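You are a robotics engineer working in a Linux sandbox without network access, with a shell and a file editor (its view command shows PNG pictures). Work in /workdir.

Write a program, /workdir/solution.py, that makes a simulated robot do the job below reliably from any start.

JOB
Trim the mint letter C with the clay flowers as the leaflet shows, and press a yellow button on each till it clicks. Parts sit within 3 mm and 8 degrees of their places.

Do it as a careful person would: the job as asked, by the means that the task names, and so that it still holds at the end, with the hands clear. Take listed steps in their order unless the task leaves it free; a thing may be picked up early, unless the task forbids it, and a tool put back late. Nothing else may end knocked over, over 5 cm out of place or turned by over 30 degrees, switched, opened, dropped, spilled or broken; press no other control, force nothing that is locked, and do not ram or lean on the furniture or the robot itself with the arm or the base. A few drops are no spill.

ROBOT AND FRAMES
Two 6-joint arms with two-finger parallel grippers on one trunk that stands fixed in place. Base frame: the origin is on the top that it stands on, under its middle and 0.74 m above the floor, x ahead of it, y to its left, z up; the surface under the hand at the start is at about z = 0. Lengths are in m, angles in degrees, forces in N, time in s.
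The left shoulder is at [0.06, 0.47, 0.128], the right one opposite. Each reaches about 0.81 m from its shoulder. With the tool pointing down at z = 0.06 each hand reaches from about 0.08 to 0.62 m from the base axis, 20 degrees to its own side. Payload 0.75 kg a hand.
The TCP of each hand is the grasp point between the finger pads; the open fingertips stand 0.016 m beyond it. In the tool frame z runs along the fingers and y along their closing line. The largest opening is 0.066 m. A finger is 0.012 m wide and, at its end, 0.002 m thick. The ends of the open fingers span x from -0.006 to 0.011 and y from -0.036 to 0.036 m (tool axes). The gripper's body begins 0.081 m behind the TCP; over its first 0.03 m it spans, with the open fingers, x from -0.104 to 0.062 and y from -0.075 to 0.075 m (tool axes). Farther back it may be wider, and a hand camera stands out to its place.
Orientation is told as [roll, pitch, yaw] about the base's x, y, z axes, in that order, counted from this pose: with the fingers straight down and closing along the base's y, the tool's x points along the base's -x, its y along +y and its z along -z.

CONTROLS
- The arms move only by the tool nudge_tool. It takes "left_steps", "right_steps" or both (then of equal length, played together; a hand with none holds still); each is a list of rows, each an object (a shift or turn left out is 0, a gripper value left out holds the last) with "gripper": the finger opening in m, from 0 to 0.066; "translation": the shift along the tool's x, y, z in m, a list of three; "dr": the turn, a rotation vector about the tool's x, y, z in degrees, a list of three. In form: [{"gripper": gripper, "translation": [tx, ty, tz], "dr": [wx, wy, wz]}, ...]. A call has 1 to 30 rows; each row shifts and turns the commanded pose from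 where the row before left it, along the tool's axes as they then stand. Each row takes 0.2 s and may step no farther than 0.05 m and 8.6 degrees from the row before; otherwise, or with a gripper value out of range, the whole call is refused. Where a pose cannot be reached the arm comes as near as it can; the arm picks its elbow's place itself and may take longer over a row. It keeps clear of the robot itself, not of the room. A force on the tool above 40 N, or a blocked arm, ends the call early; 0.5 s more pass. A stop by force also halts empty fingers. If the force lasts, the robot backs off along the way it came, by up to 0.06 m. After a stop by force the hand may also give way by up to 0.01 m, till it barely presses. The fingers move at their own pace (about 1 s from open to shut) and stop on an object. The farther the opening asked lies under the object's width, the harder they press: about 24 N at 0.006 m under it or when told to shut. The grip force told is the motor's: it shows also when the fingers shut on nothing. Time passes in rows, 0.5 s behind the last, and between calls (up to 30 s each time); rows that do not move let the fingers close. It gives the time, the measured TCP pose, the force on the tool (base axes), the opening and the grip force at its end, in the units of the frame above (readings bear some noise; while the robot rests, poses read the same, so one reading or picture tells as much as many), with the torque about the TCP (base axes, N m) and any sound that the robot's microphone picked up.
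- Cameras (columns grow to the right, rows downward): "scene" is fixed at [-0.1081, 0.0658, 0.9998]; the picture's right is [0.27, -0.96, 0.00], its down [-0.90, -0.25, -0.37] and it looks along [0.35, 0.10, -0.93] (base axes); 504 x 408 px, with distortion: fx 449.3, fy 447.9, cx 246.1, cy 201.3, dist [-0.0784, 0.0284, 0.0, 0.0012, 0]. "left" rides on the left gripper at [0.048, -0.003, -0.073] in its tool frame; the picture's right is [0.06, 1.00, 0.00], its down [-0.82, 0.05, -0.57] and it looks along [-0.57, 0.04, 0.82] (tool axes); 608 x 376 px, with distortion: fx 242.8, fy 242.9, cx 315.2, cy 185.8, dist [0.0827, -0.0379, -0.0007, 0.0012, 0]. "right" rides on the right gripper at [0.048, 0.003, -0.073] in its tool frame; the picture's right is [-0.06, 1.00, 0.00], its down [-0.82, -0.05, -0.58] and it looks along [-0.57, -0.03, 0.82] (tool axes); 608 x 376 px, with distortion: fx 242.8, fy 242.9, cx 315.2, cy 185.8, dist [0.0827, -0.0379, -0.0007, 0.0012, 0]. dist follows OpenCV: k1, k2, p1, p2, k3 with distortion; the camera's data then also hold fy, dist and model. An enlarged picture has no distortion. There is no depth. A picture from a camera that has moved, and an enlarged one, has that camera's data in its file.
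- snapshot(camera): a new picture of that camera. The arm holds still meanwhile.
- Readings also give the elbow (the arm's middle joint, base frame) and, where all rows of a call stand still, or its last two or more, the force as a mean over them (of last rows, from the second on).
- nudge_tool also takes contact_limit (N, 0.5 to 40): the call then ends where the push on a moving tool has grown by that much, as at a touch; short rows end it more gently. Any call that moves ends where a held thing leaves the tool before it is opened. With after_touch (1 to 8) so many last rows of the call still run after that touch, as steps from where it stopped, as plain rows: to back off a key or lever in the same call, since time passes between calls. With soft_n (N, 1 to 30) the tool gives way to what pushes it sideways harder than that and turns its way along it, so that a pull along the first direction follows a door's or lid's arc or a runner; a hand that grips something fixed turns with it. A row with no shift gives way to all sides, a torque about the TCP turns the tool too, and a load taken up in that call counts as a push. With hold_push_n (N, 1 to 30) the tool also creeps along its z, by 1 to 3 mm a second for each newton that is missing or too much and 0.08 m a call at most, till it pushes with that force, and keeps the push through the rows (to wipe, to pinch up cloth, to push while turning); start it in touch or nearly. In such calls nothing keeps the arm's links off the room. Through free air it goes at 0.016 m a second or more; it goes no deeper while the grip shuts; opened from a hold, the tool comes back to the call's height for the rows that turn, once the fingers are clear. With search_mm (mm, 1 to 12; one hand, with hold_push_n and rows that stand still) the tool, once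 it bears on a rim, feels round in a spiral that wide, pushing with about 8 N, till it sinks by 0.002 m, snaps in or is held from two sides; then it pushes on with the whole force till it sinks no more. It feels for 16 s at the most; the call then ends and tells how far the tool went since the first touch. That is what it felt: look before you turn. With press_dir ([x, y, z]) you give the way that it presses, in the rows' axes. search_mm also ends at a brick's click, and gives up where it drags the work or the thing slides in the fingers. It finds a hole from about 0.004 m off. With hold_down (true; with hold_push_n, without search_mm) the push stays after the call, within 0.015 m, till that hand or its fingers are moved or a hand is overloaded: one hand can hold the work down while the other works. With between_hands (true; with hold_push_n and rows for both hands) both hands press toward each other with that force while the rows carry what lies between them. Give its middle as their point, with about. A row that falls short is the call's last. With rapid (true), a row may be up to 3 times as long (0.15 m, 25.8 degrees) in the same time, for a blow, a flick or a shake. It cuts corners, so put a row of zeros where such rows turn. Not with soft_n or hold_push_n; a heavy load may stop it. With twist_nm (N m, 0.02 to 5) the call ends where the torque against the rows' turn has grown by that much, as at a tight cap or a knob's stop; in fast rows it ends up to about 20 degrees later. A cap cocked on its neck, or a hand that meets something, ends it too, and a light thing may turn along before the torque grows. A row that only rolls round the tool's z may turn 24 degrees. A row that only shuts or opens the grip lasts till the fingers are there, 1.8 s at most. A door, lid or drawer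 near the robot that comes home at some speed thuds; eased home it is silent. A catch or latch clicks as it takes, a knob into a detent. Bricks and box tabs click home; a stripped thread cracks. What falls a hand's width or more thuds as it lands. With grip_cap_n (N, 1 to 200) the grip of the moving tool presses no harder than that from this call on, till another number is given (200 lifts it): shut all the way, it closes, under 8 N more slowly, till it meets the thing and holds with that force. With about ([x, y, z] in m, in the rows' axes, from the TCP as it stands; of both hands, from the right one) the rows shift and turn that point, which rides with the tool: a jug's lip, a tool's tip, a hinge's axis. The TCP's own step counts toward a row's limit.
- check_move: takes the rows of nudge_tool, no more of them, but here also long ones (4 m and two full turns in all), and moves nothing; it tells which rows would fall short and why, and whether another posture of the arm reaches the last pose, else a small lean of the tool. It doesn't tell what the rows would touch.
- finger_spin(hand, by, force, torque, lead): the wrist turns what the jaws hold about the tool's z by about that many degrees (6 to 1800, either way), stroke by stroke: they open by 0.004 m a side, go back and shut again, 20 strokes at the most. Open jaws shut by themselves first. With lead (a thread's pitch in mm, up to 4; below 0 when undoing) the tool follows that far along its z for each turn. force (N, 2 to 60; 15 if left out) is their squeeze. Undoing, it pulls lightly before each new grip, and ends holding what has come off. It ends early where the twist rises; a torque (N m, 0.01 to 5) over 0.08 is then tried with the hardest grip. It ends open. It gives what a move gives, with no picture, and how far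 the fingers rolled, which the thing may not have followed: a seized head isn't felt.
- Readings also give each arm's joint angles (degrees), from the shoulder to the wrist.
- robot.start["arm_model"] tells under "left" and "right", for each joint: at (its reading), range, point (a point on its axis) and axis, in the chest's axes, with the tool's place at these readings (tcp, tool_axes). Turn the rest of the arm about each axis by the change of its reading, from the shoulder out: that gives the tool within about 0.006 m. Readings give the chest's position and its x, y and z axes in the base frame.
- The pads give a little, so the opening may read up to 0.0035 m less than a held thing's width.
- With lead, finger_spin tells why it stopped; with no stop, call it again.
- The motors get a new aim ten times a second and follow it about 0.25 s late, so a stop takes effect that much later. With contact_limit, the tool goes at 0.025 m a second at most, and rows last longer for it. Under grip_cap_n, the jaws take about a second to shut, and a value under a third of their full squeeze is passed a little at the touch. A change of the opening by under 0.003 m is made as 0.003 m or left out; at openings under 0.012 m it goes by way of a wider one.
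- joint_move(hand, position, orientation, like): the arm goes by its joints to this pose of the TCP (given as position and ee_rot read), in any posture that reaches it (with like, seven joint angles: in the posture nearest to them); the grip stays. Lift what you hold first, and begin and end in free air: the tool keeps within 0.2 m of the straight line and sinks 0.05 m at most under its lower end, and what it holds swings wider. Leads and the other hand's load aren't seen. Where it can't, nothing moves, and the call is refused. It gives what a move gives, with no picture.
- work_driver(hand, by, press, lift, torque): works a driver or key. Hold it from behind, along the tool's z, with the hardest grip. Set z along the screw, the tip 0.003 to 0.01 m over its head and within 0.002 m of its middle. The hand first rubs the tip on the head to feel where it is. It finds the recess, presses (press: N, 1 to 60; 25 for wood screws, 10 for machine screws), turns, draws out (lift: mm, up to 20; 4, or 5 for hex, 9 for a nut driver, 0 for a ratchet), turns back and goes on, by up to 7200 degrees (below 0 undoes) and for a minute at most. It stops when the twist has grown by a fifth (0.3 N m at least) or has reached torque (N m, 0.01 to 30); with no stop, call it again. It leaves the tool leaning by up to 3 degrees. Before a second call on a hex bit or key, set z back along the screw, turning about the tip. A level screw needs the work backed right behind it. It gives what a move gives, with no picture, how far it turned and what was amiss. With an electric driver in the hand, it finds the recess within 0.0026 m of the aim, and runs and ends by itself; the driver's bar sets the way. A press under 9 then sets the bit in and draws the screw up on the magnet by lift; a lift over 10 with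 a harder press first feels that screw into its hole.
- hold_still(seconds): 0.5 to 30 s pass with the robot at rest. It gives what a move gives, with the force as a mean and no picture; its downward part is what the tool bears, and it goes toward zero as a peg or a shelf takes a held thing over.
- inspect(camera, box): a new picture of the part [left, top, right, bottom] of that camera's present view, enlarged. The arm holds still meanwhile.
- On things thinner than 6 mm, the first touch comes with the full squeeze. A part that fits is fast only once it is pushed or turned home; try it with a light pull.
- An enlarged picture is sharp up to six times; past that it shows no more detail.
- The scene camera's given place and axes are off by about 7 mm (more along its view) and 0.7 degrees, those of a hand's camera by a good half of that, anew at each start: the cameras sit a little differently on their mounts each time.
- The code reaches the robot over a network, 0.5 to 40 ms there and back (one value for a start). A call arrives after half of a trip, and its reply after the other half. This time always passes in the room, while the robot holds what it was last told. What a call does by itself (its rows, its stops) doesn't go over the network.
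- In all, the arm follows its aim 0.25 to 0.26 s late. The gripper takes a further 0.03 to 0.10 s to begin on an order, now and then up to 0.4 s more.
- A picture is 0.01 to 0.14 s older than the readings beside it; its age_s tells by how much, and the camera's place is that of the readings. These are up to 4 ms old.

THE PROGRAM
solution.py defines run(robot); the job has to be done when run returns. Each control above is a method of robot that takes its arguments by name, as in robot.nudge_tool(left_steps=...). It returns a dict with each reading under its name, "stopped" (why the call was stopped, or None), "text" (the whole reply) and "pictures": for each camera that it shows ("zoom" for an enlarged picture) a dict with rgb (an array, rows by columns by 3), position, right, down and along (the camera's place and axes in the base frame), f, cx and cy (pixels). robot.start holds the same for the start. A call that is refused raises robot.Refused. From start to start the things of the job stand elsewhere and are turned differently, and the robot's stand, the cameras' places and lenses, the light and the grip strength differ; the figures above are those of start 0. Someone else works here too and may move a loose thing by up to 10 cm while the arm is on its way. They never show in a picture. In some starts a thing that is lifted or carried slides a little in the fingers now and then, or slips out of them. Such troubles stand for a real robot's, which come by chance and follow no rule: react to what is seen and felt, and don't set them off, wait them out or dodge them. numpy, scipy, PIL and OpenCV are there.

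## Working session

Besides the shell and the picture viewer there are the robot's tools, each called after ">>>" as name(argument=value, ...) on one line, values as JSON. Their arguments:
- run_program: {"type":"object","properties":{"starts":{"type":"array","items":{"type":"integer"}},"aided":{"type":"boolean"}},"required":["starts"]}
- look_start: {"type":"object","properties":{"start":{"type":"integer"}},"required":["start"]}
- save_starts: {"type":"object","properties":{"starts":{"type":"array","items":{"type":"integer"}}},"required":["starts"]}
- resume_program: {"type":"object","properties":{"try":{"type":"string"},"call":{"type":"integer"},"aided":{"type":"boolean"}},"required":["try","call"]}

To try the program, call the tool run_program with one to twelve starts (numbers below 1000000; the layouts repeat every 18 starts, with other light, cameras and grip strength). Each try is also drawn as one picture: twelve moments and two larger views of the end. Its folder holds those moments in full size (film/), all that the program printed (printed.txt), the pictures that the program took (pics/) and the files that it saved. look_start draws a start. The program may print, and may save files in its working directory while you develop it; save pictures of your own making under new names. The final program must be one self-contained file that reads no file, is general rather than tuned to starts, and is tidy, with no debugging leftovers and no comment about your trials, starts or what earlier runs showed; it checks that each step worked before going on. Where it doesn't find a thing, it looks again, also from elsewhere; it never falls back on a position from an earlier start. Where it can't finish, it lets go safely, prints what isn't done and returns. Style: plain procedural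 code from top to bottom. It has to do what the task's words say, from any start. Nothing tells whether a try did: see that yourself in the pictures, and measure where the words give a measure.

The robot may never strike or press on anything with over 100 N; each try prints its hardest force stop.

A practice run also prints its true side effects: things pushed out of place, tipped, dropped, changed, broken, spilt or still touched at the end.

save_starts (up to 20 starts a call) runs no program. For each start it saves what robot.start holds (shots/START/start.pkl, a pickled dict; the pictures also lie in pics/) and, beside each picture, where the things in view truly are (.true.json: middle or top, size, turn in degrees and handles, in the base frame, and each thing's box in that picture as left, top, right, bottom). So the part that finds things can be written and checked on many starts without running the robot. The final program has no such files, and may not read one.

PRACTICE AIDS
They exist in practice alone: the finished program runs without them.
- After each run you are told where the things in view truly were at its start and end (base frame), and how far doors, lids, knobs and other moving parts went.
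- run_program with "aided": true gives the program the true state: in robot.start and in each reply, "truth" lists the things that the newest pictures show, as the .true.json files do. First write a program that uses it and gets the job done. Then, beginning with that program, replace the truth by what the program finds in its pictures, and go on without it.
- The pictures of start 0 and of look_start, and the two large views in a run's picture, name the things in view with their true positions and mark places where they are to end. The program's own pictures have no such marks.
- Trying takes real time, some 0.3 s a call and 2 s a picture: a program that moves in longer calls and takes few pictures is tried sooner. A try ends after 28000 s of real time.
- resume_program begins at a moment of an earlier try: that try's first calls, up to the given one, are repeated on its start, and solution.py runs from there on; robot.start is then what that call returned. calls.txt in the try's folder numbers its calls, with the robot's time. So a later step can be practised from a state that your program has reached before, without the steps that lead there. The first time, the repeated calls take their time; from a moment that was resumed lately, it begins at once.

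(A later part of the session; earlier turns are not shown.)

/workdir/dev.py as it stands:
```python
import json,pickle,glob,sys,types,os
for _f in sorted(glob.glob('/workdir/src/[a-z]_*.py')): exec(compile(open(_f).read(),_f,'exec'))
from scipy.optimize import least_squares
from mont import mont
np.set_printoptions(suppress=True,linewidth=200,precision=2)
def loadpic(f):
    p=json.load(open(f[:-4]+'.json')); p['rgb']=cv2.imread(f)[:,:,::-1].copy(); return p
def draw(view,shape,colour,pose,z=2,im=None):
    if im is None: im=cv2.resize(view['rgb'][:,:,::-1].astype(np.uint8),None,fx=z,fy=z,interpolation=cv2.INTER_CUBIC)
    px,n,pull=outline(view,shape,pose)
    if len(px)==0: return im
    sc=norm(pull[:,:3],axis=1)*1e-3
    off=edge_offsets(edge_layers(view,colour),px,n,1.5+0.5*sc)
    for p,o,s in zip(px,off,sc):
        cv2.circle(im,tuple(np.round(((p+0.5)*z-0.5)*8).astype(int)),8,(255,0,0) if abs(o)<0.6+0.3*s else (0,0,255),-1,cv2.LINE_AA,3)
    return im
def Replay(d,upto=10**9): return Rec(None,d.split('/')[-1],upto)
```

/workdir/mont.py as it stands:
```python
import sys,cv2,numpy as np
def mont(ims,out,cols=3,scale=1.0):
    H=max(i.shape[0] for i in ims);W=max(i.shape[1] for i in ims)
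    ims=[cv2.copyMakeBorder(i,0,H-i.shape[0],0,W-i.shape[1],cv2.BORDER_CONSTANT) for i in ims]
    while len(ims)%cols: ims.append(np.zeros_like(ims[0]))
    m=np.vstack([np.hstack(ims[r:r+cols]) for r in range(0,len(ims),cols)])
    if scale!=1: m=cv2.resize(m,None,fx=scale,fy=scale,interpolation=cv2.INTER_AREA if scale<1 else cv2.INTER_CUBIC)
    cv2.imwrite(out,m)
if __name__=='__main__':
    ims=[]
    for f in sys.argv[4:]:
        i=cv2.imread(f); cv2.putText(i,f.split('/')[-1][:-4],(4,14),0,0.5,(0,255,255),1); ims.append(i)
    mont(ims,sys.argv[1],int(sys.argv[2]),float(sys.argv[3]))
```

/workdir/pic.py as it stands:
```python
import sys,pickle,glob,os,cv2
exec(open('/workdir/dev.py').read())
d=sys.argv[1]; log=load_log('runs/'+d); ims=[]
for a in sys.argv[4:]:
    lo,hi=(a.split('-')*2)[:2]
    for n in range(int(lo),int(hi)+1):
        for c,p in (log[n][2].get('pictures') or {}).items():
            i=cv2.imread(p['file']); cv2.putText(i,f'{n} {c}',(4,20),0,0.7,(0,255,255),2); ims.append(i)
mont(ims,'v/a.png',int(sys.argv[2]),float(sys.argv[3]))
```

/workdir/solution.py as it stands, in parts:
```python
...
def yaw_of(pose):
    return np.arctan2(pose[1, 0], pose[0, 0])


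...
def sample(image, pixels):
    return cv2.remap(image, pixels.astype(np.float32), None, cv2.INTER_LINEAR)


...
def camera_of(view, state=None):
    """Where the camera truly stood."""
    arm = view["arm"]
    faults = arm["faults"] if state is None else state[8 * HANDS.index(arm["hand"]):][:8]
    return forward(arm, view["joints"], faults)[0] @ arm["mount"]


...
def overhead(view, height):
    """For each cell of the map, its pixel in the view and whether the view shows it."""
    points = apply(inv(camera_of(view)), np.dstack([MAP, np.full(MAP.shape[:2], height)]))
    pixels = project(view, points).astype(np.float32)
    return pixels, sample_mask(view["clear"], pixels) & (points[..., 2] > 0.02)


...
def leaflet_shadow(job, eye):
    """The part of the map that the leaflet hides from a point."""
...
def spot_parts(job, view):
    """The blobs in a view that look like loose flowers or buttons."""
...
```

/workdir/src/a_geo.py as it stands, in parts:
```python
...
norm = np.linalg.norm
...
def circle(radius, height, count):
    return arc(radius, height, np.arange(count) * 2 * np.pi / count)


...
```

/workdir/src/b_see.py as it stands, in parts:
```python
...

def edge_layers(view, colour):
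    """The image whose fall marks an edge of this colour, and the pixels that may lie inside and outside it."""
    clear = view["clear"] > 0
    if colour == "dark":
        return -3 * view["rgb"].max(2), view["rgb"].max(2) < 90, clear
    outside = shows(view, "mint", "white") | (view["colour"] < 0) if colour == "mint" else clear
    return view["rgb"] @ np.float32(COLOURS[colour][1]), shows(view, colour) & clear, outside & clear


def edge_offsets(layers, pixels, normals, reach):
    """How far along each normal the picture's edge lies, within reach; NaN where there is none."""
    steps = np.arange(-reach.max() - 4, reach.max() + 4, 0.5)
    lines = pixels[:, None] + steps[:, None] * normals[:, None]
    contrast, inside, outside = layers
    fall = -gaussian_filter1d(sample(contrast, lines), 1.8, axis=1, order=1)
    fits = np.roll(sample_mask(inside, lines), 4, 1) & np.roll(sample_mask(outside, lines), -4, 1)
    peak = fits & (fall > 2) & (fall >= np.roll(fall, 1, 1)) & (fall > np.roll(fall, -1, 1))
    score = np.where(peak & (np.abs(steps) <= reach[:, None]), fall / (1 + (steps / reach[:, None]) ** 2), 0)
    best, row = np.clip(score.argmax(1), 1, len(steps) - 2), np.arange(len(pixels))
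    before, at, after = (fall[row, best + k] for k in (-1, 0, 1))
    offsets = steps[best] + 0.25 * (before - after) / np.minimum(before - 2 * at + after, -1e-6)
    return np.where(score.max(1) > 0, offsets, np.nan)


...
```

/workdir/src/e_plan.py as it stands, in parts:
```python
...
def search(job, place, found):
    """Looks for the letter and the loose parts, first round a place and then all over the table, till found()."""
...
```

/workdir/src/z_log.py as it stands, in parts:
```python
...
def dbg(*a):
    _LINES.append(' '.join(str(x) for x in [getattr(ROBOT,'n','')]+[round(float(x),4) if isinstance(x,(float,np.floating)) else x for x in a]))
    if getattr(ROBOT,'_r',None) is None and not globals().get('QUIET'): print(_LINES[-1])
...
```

```bash
cd /workdir && cat > summ.py <<'EOF'
import sys,re
for d in sys.argv[1:]:
    print('==',d); line=''
    for l in open(f'/workdir/runs/{d}/dbg.txt'):
        w=l.split()
        if len(w)<2: continue
        if w[1]=='PLAN':
            if line: print(line)
            m=re.match(r"(\d+) PLAN \((\d), '(\w+)', '(\w+)'\) \[(.*?)\] (\w+) (\S+) (.*)",l); xyz=[int(float(x)) for x in m[5].split()]
            line=f"{m[1]} p{m[2]} {m[3][0]}{m[4][:2]} {xyz[0]},{xyz[1]}{'^' if xyz[2]>10 else ''} {m[6][0]} {int(float(m[7]))}{'' if m[8]=='None' else ' relay'} |"; 
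        elif w[1]=='pick': line+='.'
        elif w[1]=='grip': line+='G'
        elif w[1]=='miss': line+='m' if w[2]!='0' else ' M'
        elif w[1]=='press': line+=f' F{w[2]}{"!" if w[3]=="True" else ""}'
        elif w[1]=='held' and float(w[2])<=0.65: line+='h'
        elif w[1]=='sits':
            m=re.search(r"\) (\S+) (\d+) \[(.*?)\] \[(.*?)\]",l); s=[float(x) for x in m[3].split()]; r=[float(x) for x in m[4].split()]
            bad=float(m[1])<0.75 or sum(x*x for x in s)>1.6**2 or abs(r[0])+abs(r[1])>5 or ('button' not in l and abs((r[2]+15)%30-15)>4)
            line+=' s' if not bad else f' S({w[0]} {m[1]} {m[3]} | {m[4]})'
        elif w[1]=='MISHAP': line+=f' <<{w[0]} '+' '.join(w[2:])[:70]+'>>'
    print(line)
EOF
python3 summ.py 017_start0 017_start3 017_start1 017_start4 | cut -c1-220 | awk '!/p0 bye .* \|$/ || c++<4'
```

```text
== 017_start0
39 p4 lpi 66,-198 r 24 |
44 p4 lpi 68,-200 r 24 |..G Mmmm s
90 p2 lpu 172,54 l 8 |..G Mmm s
133 p0 lwh 272,-236 r 32 |..G Mmmmmm s
181 p5 spu 183,374 l 16 |..G Mmmmmmm s
232 p3 swh 304,-132 r -32 |
240 p3 swh 304,-132 r -32 |
245 p3 swh 304,-132 r -32 |
250 p3 swh 303,-132 r -32 |
255 p3 swh 302,-133 r -32 |
260 p3 swh 302,-133 r -32 |
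265 p3 swh 304,-133 r -32 |
271 p3 swh 303,-134 r -32 |
277 p3 swh 302,-133 r -32 |
282 p3 swh 302,-133 r -32 |
287 p3 swh 302,-134 r -32 |..G Mm s
325 p1 spi 416,268 l -16 |..G Mmmmmm s s s s s s s
394 p3 bye 424,396 l 0 |....G Mmm F8! s
432 p2 bye 328,161 l 8 |..G Mmmmmm F8! s
475 p4 bye 470,31 l -24 |...G Mmmm F8 F12! s
515 p1 bye 284,-56 l -24 |..G Mmmmmm F8! s
558 p5 bye 395,-84 r 16 |..G Mmmmmm F8! s
603 p0 bye 499,-200 r 32 |
610 p0 bye 501,-199 r 32 |
615 p0 bye 501,-198 r 32 |
622 p0 bye 502,-197 r 32 |
== 017_start3
38 p4 lpi 192,-307 r 8 |...G Mm s
76 p2 lpu 198,102 l 16 |..G Mmm s
175 p0 lwh 474,-162 r 16 |...G Mmm s
217 p5 spu 350,248 l -24 |..G Mmmmm s
265 p3 swh 435,-264 r -16 |..G Mmm s
304 p1 spi 124,-1 r -24 |..G Mm s s s s s s s
365 p2 bye 405,187 l 16 |..G Mmm F8! s
401 p3 bye 283,81 l 16 |........ <<425 the fingers could not be brought round the yellow button>>
427 p3 bye 257,-138 r -16 |...G Mmhhmmm F8! s
470 p1 bye 204,-160 r -16 |..G Mmm F8! s
507 p4 bye 293,-242 r 8 |...G Mmmm F8! s
546 p0 bye 324,-308 r 16 |.......G Mmmm F8! s
611 p5 bye 283,83 l -24 |..G Mmmm F8! s
== 017_start1
38 p4 lpi 103,54 l 24 |..G Mmmmmm s
86 p2 lpu 130,290 l 24 |...G Mmmm s
129 p0 lwh -32,-290 r 0 |..G Mmmmmmm s
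182 p5 spu 243,245 l -32 |.....G Mmmmmm s
239 p3 swh 92,-204 r 0 |..G Mmmm s
282 p1 spi 273,139 l -32 |... <<298 the small pink flower was lost from sight>>
309 p1 spi 272,137 l -32 |. <<320 the small pink flower was lost from sight>>
327 p1 spi 272,138 l -32 |..G Mmmm s s s s s s s
388 p3 bye 197,82 l 16 |..G Mmm F8! s
427 p2 bye -16,78 l 32 |..G Mmmmmm F8! s
474 p4 bye 205,28 r -8 |..G Mmm F8! s
510 p1 bye 48,-74 r -32 |...G Mmm F8! s
546 p5 bye 92,-128 r 0 |...G Mmmmm F8! s
588 p0 bye 52,-271 r 0 |..G Mmmm F8! s
== 017_start4
38 p4 lpi 214,-338 r -16 |..G Mmm s
78 p2 lpu 242,205 l -32 |
87 p2 lpu 240,203 l -32 |...G Mmmmm s
133 p0 lwh 340,-351 r 0 |....G Mmm s
176 p5 spu 172,6 r 8 |...G Mmmm s
220 p3 swh 309,-224 r -16 |.....G Mm s
261 p1 spi 371,237 l -8 relay |...G
285 p1 spi 170,-40 r 0 |...G Mmmmm s s s s s s s
357 p4 bye 430,246 l 16 |..G Mmmm Mmm s
412 p3 bye 214,87 l 24 |...Gh Mmmmmm F8 F12 F17 F23 <<456 the button did not click>> Mmmmmm F8 F12 F17 F23 <<484 the button did not click>>
493 p3 bye 354,89 l 24 |. <<506 the yellow button was lost from sight>>
508 p3 bye 142,55 r -16 |...G Mm Mmm F8! s
557 p5 bye 170,-40 r 8 |...G Mmmm F8! s
596 p2 bye 358,89 l -32 |....G Mmmmmmm Mm F8! s
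662 p1 bye 164,-213 r 0 |..G Mmmm F8! s
700 p0 bye 292,-278 r 0 |..G Mmmmm F8! s
```

```bash
cd /workdir && awk '$1>=232 && $1<=246' runs/017_start0/dbg.txt | cut -c1-150; awk '$1>=603 && $1<=616' runs/017_start0/dbg.txt | cut -c1-150; python3 pic.py 017_start0 2 1 233-240 604-610
```

```text
232 sits (5, 'small', 'purple') 1.0 96 [ 0.61 -0.79 -1.  ] [-0.9  -0.6   1.08]
232 PLAN (3, 'small', 'white') [ 304. -132.    0.] right -32.0 None
234 short left 29 [ 0.4  -0.02  0.23 -0.18 -0.1   0.25] [-2. -0. -4.] 
235 short right 12 [ 0.06  0.19 -0.18 -0.44 -0.16  0.22] [-3. -4. -5.] 
236 fit letter 0.91 40 12.6
236 fit large 0.82 79 1.6
236 fit large 0.75 51 3.3
236 fit large 0.0 0 0.0
236 fit small 0.0 0 0.0
237 round []
238 short right 22 [-0.26 -0.05 -0.06  0.2   0.37 -0.18] [-0. -1. -2.] 
239 fit letter 0.0 0 0.0
239 fit large 0.0 0 0.0
239 fit large 0.0 0 0.0
239 fit large 0.0 0 0.0
239 fit small 0.0 0 0.0
240 round [('small', 'white', [304.0, -132.0, 0.0])]
240 PLAN (3, 'small', 'white') [ 304. -132.    0.] right -32.0 None
241 short right 22 [-0.01  0.19  0.17  0.29  0.1  -0.47] [5. 7. 2.] 
242 fit letter 0.94 34 2.7
242 fit large 0.85 82 4.0
242 fit large 0.76 52 1.9
242 fit large 0.0 0 0.0
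242 fit small 0.0 0 0.0
242 round []
243 short right 22 [-0.15 -0.38  0.06  0.09  0.2   0.09] [-1.  0. -2.] 
244 fit letter 0.0 0 0.0
244 fit large 0.0 0 0.0
244 fit large 0.0 0 0.0
244 fit large 0.0 0 0.0
244 fit small 0.0 0 0.0
245 round [('small', 'white', [304.0, -132.0, 0.0])]
245 PLAN (3, 'small', 'white') [ 304. -132.    0.] right -32.0 None
246 short right 22 [-0.11  0.41 -0.17 -0.23  0.01  0.05] [-2. -2. -2.] 
603 sits (5, 'button', 'yellow') 1.0 50 [-0.37  0.31  1.07] [-0.02 -0.23 -3.63]
603 PLAN (0, 'button', 'yellow') [ 499. -200.    0.] right 32.0 None
605 short right 42 [0.04 0.1  0.03 0.05 0.16 0.22] [ 4.  4. -0.] 
606 short right 11 [ 0.    0.06  0.08  0.18 -0.06  0.  ] [4. 1. 0.] 
607 fit letter 0.0 0 0.0
607 fit large 0.0 0 0.0
607 fit small 0.0 0 0.0
607 fit large 0.0 0 0.0
607 fit small 0.0 0 0.0
607 fit large 0.0 0 0.0
607 fit small 0.0 0 0.0
607 round []
608 short right 7 [ 0.03  0.03 -0.46  0.13  0.28  0.1 ] [-2. -1. -2.] 
609 fit letter 0.0 0 0.0
609 fit large 0.0 0 0.0
609 fit small 0.0 0 0.0
609 fit large 0.0 0 0.0
609 fit small 0.0 0 0.0
609 fit large 0.0 0 0.0
609 fit small 0.0 0 0.0
610 round [('button', 'yellow', [501.0, -199.0, 0.0])]
610 PLAN (0, 'button', 'yellow') [ 501. -199.    0.] right 32.0 None
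611 short right 7 [-0.17 -0.2   0.19  0.24 -0.23 -0.36] [-4. -1. -3.] 
612 fit letter 0.0 0 0.0
612 fit large 0.0 0 0.0
612 fit small 0.0 0 0.0
612 fit large 0.0 0 0.0
612 fit small 0.0 0 0.0
612 fit large 0.0 0 0.0
612 fit small 0.0 0 0.0
612 round []
613 short right 7 [ 0.08 -0.04 -0.01 -0.05  0.03  0.  ] [-3. -2. -2.] 
614 fit letter 0.0 0 0.0
614 fit large 0.0 0 0.0
614 fit small 0.0 0 0.0
614 fit large 0.0 0 0.0
614 fit small 0.0 0 0.0
614 fit large 0.0 0 0.0
614 fit small 0.0 0 0.0
615 round [('button', 'yellow', [501.0, -198.0, 0.0])]
615 PLAN (0, 'button', 'yellow') [ 501. -198.    0.] right 32.0 None
616 short right 7 [ 0.09  0.14 -0.12 -0.18 -0.28  0.29] [-9. -2. -3.] 
```

View /workdir/v/a.png

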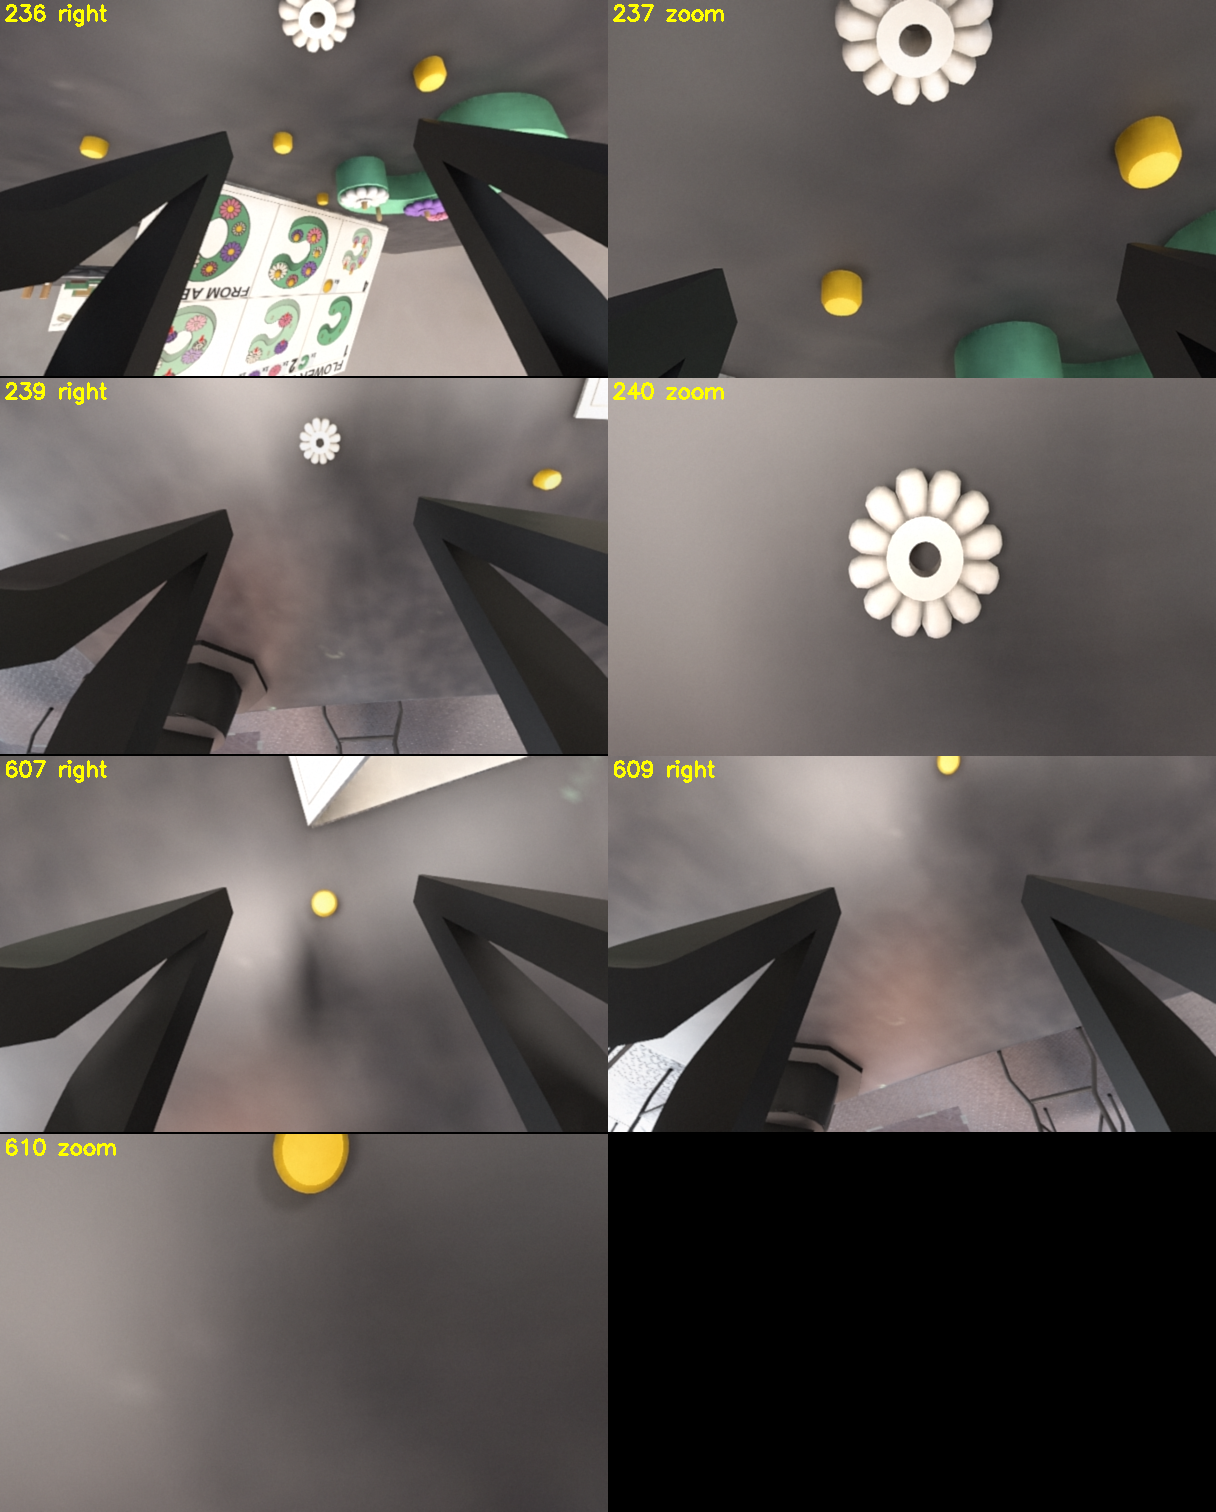

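```bash
cd /workdir && cat > rp.py <<'EOF'
# replay a run with its own solution.py up to a call; leaves JOB and the last views
import sys,pickle,glob,os,types,json
from scipy.optimize import least_squares
from mont import mont
def replay(d,upto,hook=None):
    src=open(f'/workdir/runs/{d}/solution.py').read().split('\nRESUME=')[0]
    G={'QUIET':True}; exec(compile(src,d,'exec'),G)
    R=G['ROBOT']=G['Rec'](None,d,upto); nj=G['new_job']; lk=G['look']; G['VIEWS']={}
    def new_job(r): G['JOB']=nj(r); return G['JOB']
    def look(*a,**k): v=lk(*a,**k); G['VIEWS'][R.n]=v; return v
    G['new_job']=new_job; G['look']=look; G['print']=lambda *a:None
    if hook: hook(G)
    try: G['run'](R)
    except G['Done'] as e: pass
    G['print']=print
    return G
EOF
cat > u1.py <<'EOF'
from rp import *
G=replay('017_start0',607); globals().update({k:v for k,v in G.items() if k[:2]!='__'})
v=VIEWS[607]; print(v['rgb'][140:156:3,316:333:4].astype(int).reshape(-1,3)[8:16].tolist(), v['colour'][134:162:2,310:338:2])
print(JOB['leaflet'][:3,3],np.degrees(yaw_of(JOB['leaflet'])))
pixels,seen=overhead(v,0.005); eye=camera_of(v)[:3,3]; print(eye)
im=sample(v['rgb'],pixels)[...,::-1]*seen[...,None]; im[leaflet_shadow(JOB,eye)]+=[80,0,0]
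cv2.imwrite('v/a.png',cv2.resize(im[130:280,230:400],None,fx=4,fy=4))
print(spot_parts(JOB,v))
EOF
python3 u1.py
```

```text
[[254, 253, 166], [255, 250, 148], [253, 252, 178], [252, 251, 181], [251, 251, 175], [251, 251, 165], [255, 252, 153], [254, 252, 177]] [[0 0 0 0 0 0 4 4 4 0 0 0 0 0]
 [0 0 0 0 4 4 4 4 4 4 4 0 0 0]
 [0 0 0 4 4 1 1 1 4 4 4 4 0 0]
 [0 0 4 4 0 1 1 1 1 1 4 4 4 0]
 [0 4 4 0 0 0 0 0 1 1 4 4 4 4]
 [0 4 4 0 0 0 0 0 1 1 1 4 4 4]
 [0 4 1 0 0 0 0 0 1 1 1 4 4 4]
 [0 4 4 0 0 0 0 0 0 1 1 4 4 4]
 [0 4 4 0 0 0 0 0 0 1 1 4 4 4]
 [0 4 4 1 0 0 0 0 0 1 4 4 4 4]
 [0 0 4 4 4 0 0 0 0 1 4 4 4 0]
 [0 0 4 4 4 4 4 4 4 4 4 4 0 0]
 [0 0 0 4 4 4 4 4 4 4 4 0 0 0]
 [0 0 0 0 0 4 4 4 4 0 0 0 0 0]]
[0.51 0.06 0.  ] -1.5000000000000002
[ 0.5  -0.21  0.16]
[][ WARN:0@30.373] global loadsave.cpp:1063 imwrite_ Unsupported depth image for selected encoder is fallbacked to CV_8U.
```

```bash
cd /workdir && f(){ awk -v a=$2 -v b=$3 '$1>=a && $1<=b' runs/$1/dbg.txt | grep -v "fit .* 0.0 0 0.0" | cut -c1-130; echo; }; f 017_start3 407 425; f 017_start1 289 298; f 017_start1 314 320;  f 017_start4 418 456 | grep -v "fit \(large\|small\)"; f 017_start4 498 506
```

```text
407 short left 4 [ 0.02  0.06 -0.16 -0.03 -0.15  0.13] [-4.  5. -4.] 
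408 fit button 1.0 50 1.9
409 short left 4 [ 0.07 -0.05  0.41 -0.01 -0.21 -0.06] [ 2. -3.  0.] 
410 fit button 1.0 50 1.0
410 pick [285.31  83.57   0.76] [-1.3   1.43 -6.65] [ 0.12  0.04 -0.07]
410 steer [-1.3   1.43 -6.65] [0.   0.85 0.  ]
411 short left 3 [ 0.01  0.08  0.02 -0.22  0.06  0.23] [ 2. -3.  2.] 
412 fit button 0.92 46 15.4
412 pick [285.24  83.36  -1.92] [-0.26  0.74 -4.29] [-0.28 -0.49 -0.05]
412 steer [-0.26  0.74 -4.29] [ 0.    0.6  -0.08]
413 short left 3 [-0.    0.21 -0.08 -0.    0.07  0.18] [-4.  4. -1.] 
414 fit button 0.92 46 26.2
414 pick [285.12  83.56  -2.27] [ 0.14  0.6  -2.54] [-0.52 -0.7   0.04]
414 steer [ 0.14  0.6  -2.54] [-0.06  0.33  0.  ]
415 short left 2 [-0.05  0.29  0.04 -0.12  0.27  0.11] [-0.  0.  2.] 
416 fit button 1.0 50 2.8
416 pick [284.86  83.5    1.33] [-0.69  1.12  1.65] [-0.37 -0.58  0.03]
416 steer [-0.69  1.12  1.65] [ 0.   -0.42  0.34]
417 short left 2 [-0.   -0.17 -0.02 -0.03 -0.09 -0.06] [-0. -0. -2.] 
418 fit button 0.96 48 23.6
418 pick [284.68  83.84  -2.04] [ 0.93 -0.15 -2.69] [-0.52 -0.89 -0.11]
418 steer [ 0.93 -0.15 -2.69] [-0.08  0.51 -0.25]
419 short left 2 [ 0.04  0.43 -0.16 -0.27  0.03  0.01] [-5.  5.  1.] 
420 fit button 0.96 48 26.6
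420 pick [284.12  84.17  -1.8 ] [ 0.2   0.48 -3.2 ] [-0.44 -1.21 -0.44]
420 steer [ 0.2   0.48 -3.2 ] [-0.06  0.48 -0.11]
421 short left 2 [-0.05  0.47 -0.09  0.02  0.04 -0.19] [-3.  5.  4.] 
422 fit button 0.96 48 21.2
422 pick [283.49  84.6   -1.33] [-0.1   0.66 -3.18] [-0.55 -1.41 -0.7 ]
422 steer [-0.1   0.66 -3.18] [-0.04  0.41  0.  ]
423 short left 2 [-0.03  0.39  0.03 -0.05 -0.07 -0.05] [0. 1. 8.] 
424 fit button 0.94 47 20.8
424 pick [282.86  85.2   -1.07] [-0.06  0.68 -3.2 ] [-0.74 -1.66 -0.77]
424 steer [-0.06  0.68 -3.2 ] [-0.05  0.42  0.  ]
425 short left 2 [ 0.07  0.34  0.11 -0.27 -0.2  -0.  ] [-7.  8.  7.] 
425 MISHAP the fingers could not be brought round the yellow button

289 short left 4 [ 0.17 -0.06  0.16 -0.17 -0.21  0.34] [-0.  0.  0.] 
290 fit small 0.93 89 5.4
291 short left 4 [-0.17 -0.11  0.15  0.69 -0.12 -1.01] [ 2. -3. -1.] 
292 fit small 0.73 70 3.5
292 pick [271.61 139.75   0.31] [ 0.41  0.8  -4.86] [-0.1  -0.25 -0.34]
292 steer [ 0.41  0.8  -4.86] [-0.12  0.85 -0.18]
293 short left 3 [ 0.05  0.02  0.07 -0.34  0.3   0.09] [ 0.  0. -2.] 
294 fit small 0.75 72 2.6
294 pick [271.61 140.13   0.12] [-1.17  1.11 -1.08] [-0.34 -0.54 -0.54]
294 steer [-1.17  1.11 -1.08] [0.05 0.   0.22]
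295 short left 2 [-0.02 -0.04 -0.12  0.32  0.   -0.18] [-5.  4. -4.] 
296 fit small 0.62 60 1.6
296 pick [271.54 140.12  -0.07] [ 0.59 -1.02  0.89] [-0.75 -0.71 -0.16]
296 steer [ 0.59 -1.02  0.89] [ 0.    0.   -0.16]
297 short left 2 [-0.    0.01  0.21 -0.79  0.18  0.78] [-2. -0. -0.] 
298 fit small 0.58 56 2.3
298 MISHAP the small pink flower was lost from sight

314 short left 5 [ 0.04  0.09 -0.2  -0.12 -0.29  0.41] [-0. -1. -2.] 
315 short left 4 [-0.13  0.18  0.11  0.48 -0.38 -0.61] [-1. -0. -1.] 
316 fit small 0.96 92 5.0
317 short left 4 [ 0.22 -0.1  -0.06 -0.17  0.05  0.3 ] [-2.  0. -4.] 
318 fit small 0.72 69 2.2
318 pick [271.15 140.12   0.47] [-0.92 -0.71 -4.22] [-0.16 -0.07 -0.  ]
318 steer [-0.92 -0.71 -4.22] [ 0.17  0.81 -0.25]
319 short left 3 [ 0.07 -0.09  0.28  0.47  0.   -0.37] [ 5. -5. -3.] 
320 fit small 0.59 57 2.4
320 MISHAP the small pink flower was lost from sight

418 short left 4 [-0.04  0.24  0.05  0.25 -0.12 -0.25] [-3.  3. -3.] 
419 fit button 1.0 50 1.3
420 short left 4 [-0.    0.    0.15  0.07 -0.03 -0.07] [ 0. -2. -3.] 
421 fit button 1.0 50 0.7
421 pick [219.91  90.01   0.65] [-0.74  0.74 -5.63] [0.03 0.1  0.01]
421 steer [-0.74  0.74 -5.63] [ 0.    0.87 -0.12]
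422 short left 3 [-0.01  0.05  0.13 -0.03 -0.27 -0.01] [ 1. -2. -0.] 
423 fit button 1.0 50 1.0
423 pick [219.9   90.07   0.33] [ 0.18  0.18 -1.26] [-0.58 -0.46  0.09]
423 steer [ 0.18  0.18 -1.26] [0.   0.18 0.  ]
424 short left 2 [ 0.01 -0.1   0.07 -0.09 -0.1   0.06] [ 4. -7. -1.] 
425 fit button 1.0 50 1.4
425 pick [220.05  89.91   0.25] [ 0.82 -0.21  0.26] [-0.76 -0.71  0.13]
426 grip 0.0149 True
427 held 0.58 18 [-0.3   0.88 -1.37] [ 5.23 -2.19 -0.72] 53 0.0149
427 held 0.9 28 [ 0.88  0.25 -5.9 ] [ -6.73  -9.72 -20.14] 8 0.0149
428 short left 4 [-0.02 -0.18 -0.03 -0.38 -0.11  0.27] [-4.  3. -4.] 
429 short left 4 [ 0.03  0.01 -0.06  0.21  0.08 -0.24] [ 6. -6.  0.] 
431 short left 35 [ 0.1   0.03 -0.   -0.38  0.01  0.44] [ 1. -2. -2.] 
432 held 0.74 23 [-0.05 -0.03 -0.15] [ 1.06 -0.62  0.83] 7 0.015
433 fit letter 0.99 78 7.3
433 offset [ 0.89 -0.78 29.7 ] [0.03 1.43 0.01]
433 miss 0 [-0.07  0.95] 22.7
434 short left 4 [ 0.06  0.05 -0.2  -0.18 -0.36 -0.07] [-0.  1. -2.] 
435 held 0.77 24 [-0.24 -0.01 -0.25] [ 0.83  0.23 -0.14] 8 0.015
436 fit letter 1.0 72 3.6
436 offset [-0.35  1.85 12.39] [-0.05  1.05  0.  ]
436 miss 1 [-0.7   2.49] 5.4
436 steer [ 0.66 -2.41 -0.89] [ 0.06  0.46 -0.54]
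437 short left 2 [-0.11  0.12 -0.12  0.25 -0.03 -0.32] [ 0. -3. -1.] 
438 held 0.81 25 [-0.19  0.   -0.22] [0.96 0.03 0.42] 7 0.015
439 fit letter 1.0 72 3.4
439 offset [-0.52 -0.56 12.06] [0.11 1.18 0.  ]
439 miss 2 [-0.85  0.05] 5.1
439 steer [ 0.82  0.01 -0.56] [-0.07  0.   -0.1 ]
440 short left 2 [ 0.02  0.03  0.11  0.45 -0.13 -0.56] [ 4. -8. -1.] 
441 held 0.71 22 [-0.34  0.02 -0.3 ] [ 0.9   0.73 -0.  ] 15 0.015
442 fit letter 1.0 74 2.4
442 offset [ 1.67 -0.87 13.63] [-0.63  0.68 -0.  ]
442 miss 3 [ 1.26 -0.12] 6.6
442 steer [-1.37  0.33 -2.13] [0.11 0.   0.16]
443 short left 2 [-0.04  0.02 -0.08  0.4  -0.05 -0.42] [-1.  2. -4.] 
444 held 0.77 23 [-0.29 -0.04 -0.25] [ 0.51  0.68 -0.66] 10 0.015
445 fit letter 1.0 74 1.2
445 offset [ 0.66  0.26 12.29] [-0.1   0.36  0.  ]
445 miss 4 [0.32 0.89] 5.3
445 steer [-0.36 -0.81 -0.79] [ 0.07  0.   -0.13]
446 short left 2 [-0.04  0.07 -0.02  0.16 -0.21 -0.3 ] [ 0. -1. -2.] 
447 held 0.74 23 [-0.4   0.02 -0.3 ] [0.65 1.15 0.  ] 18 0.015
448 fit letter 1.0 75 2.6
448 offset [ 0.31 -0.41 13.25] [-0.6   0.28 -0.  ]
448 miss 5 [-0.07  0.31] 6.3
448 steer [ -0.6    1.11 -11.25] [0.   1.13 0.  ]
449 short left 4 [-0.   -0.   -0.01  0.31 -0.03 -0.12] [ 2. -2. -3.] 
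450 held 0.81 25 [-0.08 -0.05 -0.15] [ 0.91 -0.41  0.4 ] 5 0.015
451 fit letter 1.0 62 1.4
451 offset [-0.07  1.72  2.25] [1.92 1.51 0.01]
451 steer [-0.   -0.   -2.25] [0.   0.23 0.  ]
452 short left 2 [-0.02  0.04  0.33  0.4  -0.5  -0.19] [1. 2. 1.] 
453 short left 4 [ 0.01  0.78  0.32  0.14  0.26 -0.1 ] [ 2. -4.  3.] 
453 press 8 False [2.4, -4.4, 2.9]
454 short left 4 [-0.02  1.24  0.56 -0.07  0.29  0.14] [-3.  4.  2.] 
454 press 12 False [-2.7, 3.9, 2.2]
455 short left 4 [-0.11  1.41  0.55  0.34  0.47  0.05] [ 2. -6.  8.] 
455 press 17 False [1.9, -6.0, 7.6]
456 short left 4 [-0.08  2.5   0.99  0.58  0.49  0.05] [-0. -0. 16.] 
456 press 23 False [-0.4, -0.1, 16.3]
456 MISHAP the button did not click

498 round [('button', 'yellow', [353.0, 89.0, 0.0])]
499 fit button 1.0 50 5.8
500 short left 3 [ 0.09  0.55 -1.27  0.09  0.78 -0.02] [-6.  5. -4.] 
501 short left 4 [-0.17  0.15 -0.18  0.22 -0.12 -0.44] [ 0. -1. -3.] 
502 fit button 1.0 48 1.8
503 short left 4 [-0.02  0.01 -0.09  0.29  0.08 -0.15] [ 5. -4. -1.] 
504 fit button 1.0 48 1.2
504 pick [354.33  92.75   0.51] [-0.13 -0.82 -4.65] [-0.27  0.1  -0.  ]
504 steer [-0.13 -0.82 -4.65] [ 0.08  0.77 -0.35]
505 short left 3 [-0.14  0.13 -0.53 -0.05 -0.03 -0.02] [ 1. -2. -2.] 
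506 fit button 0.84 42 41.8
506 MISHAP the yellow button was lost from sight
```

```bash
cd /workdir && cat > u1.py <<'EOF'
from rp import *
import cv2,numpy as np
ims=[]
for d,ns in (('017_start3',(410,412,414,416)),('017_start1',(290,298)),('017_start4',(425,427,504,506))):
    F={}
    def hook(G):
        fit=G['fit']
        def f(view,shape,colour,*a,**k):
            r=fit(view,shape,colour,*a,**k); F[G['ROBOT'].n]=(view,shape,colour,r,a); return r
        G['fit']=f
    G=replay(d,ns[-1],hook)
    for n in ns:
        view,shape,colour,r,a=F[n]
        im=view['rgb'][:,:,::-1].astype(np.uint8).copy(); im[view['clear']==0]//=2
        px,nn,pull=G['outline'](view,shape,r['pose']); sc=np.linalg.norm(pull[:,:3],axis=1)*1e-3
        off=G['edge_offsets'](G['edge_layers'](view,colour),px,nn,1.5+0.5*sc)
        c=G['project'](view,G['apply'](r['pose'],np.array([0,0,0.005]))); z=2
        im=cv2.resize(im,None,fx=z,fy=z)
        for p,o,s in zip(px,off,sc): cv2.circle(im,tuple(np.round((p+.5)*z).astype(int)),2,(255,0,0) if abs(o)<0.6+0.3*s else (0,0,255),-1)
        im=cv2.getRectSubPix(im,(480,400),tuple(map(float,c*z))); cv2.putText(im,f'{d[-1]} {n}',(4,20),0,0.7,(0,255,255),2); ims.append(im)
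pickle.dump(ims,open('/tmp/ims.pkl','wb')); mont(ims,'v/a.png',4,0.8)
EOF
python3 u1.py
```

```text
(no output)
```

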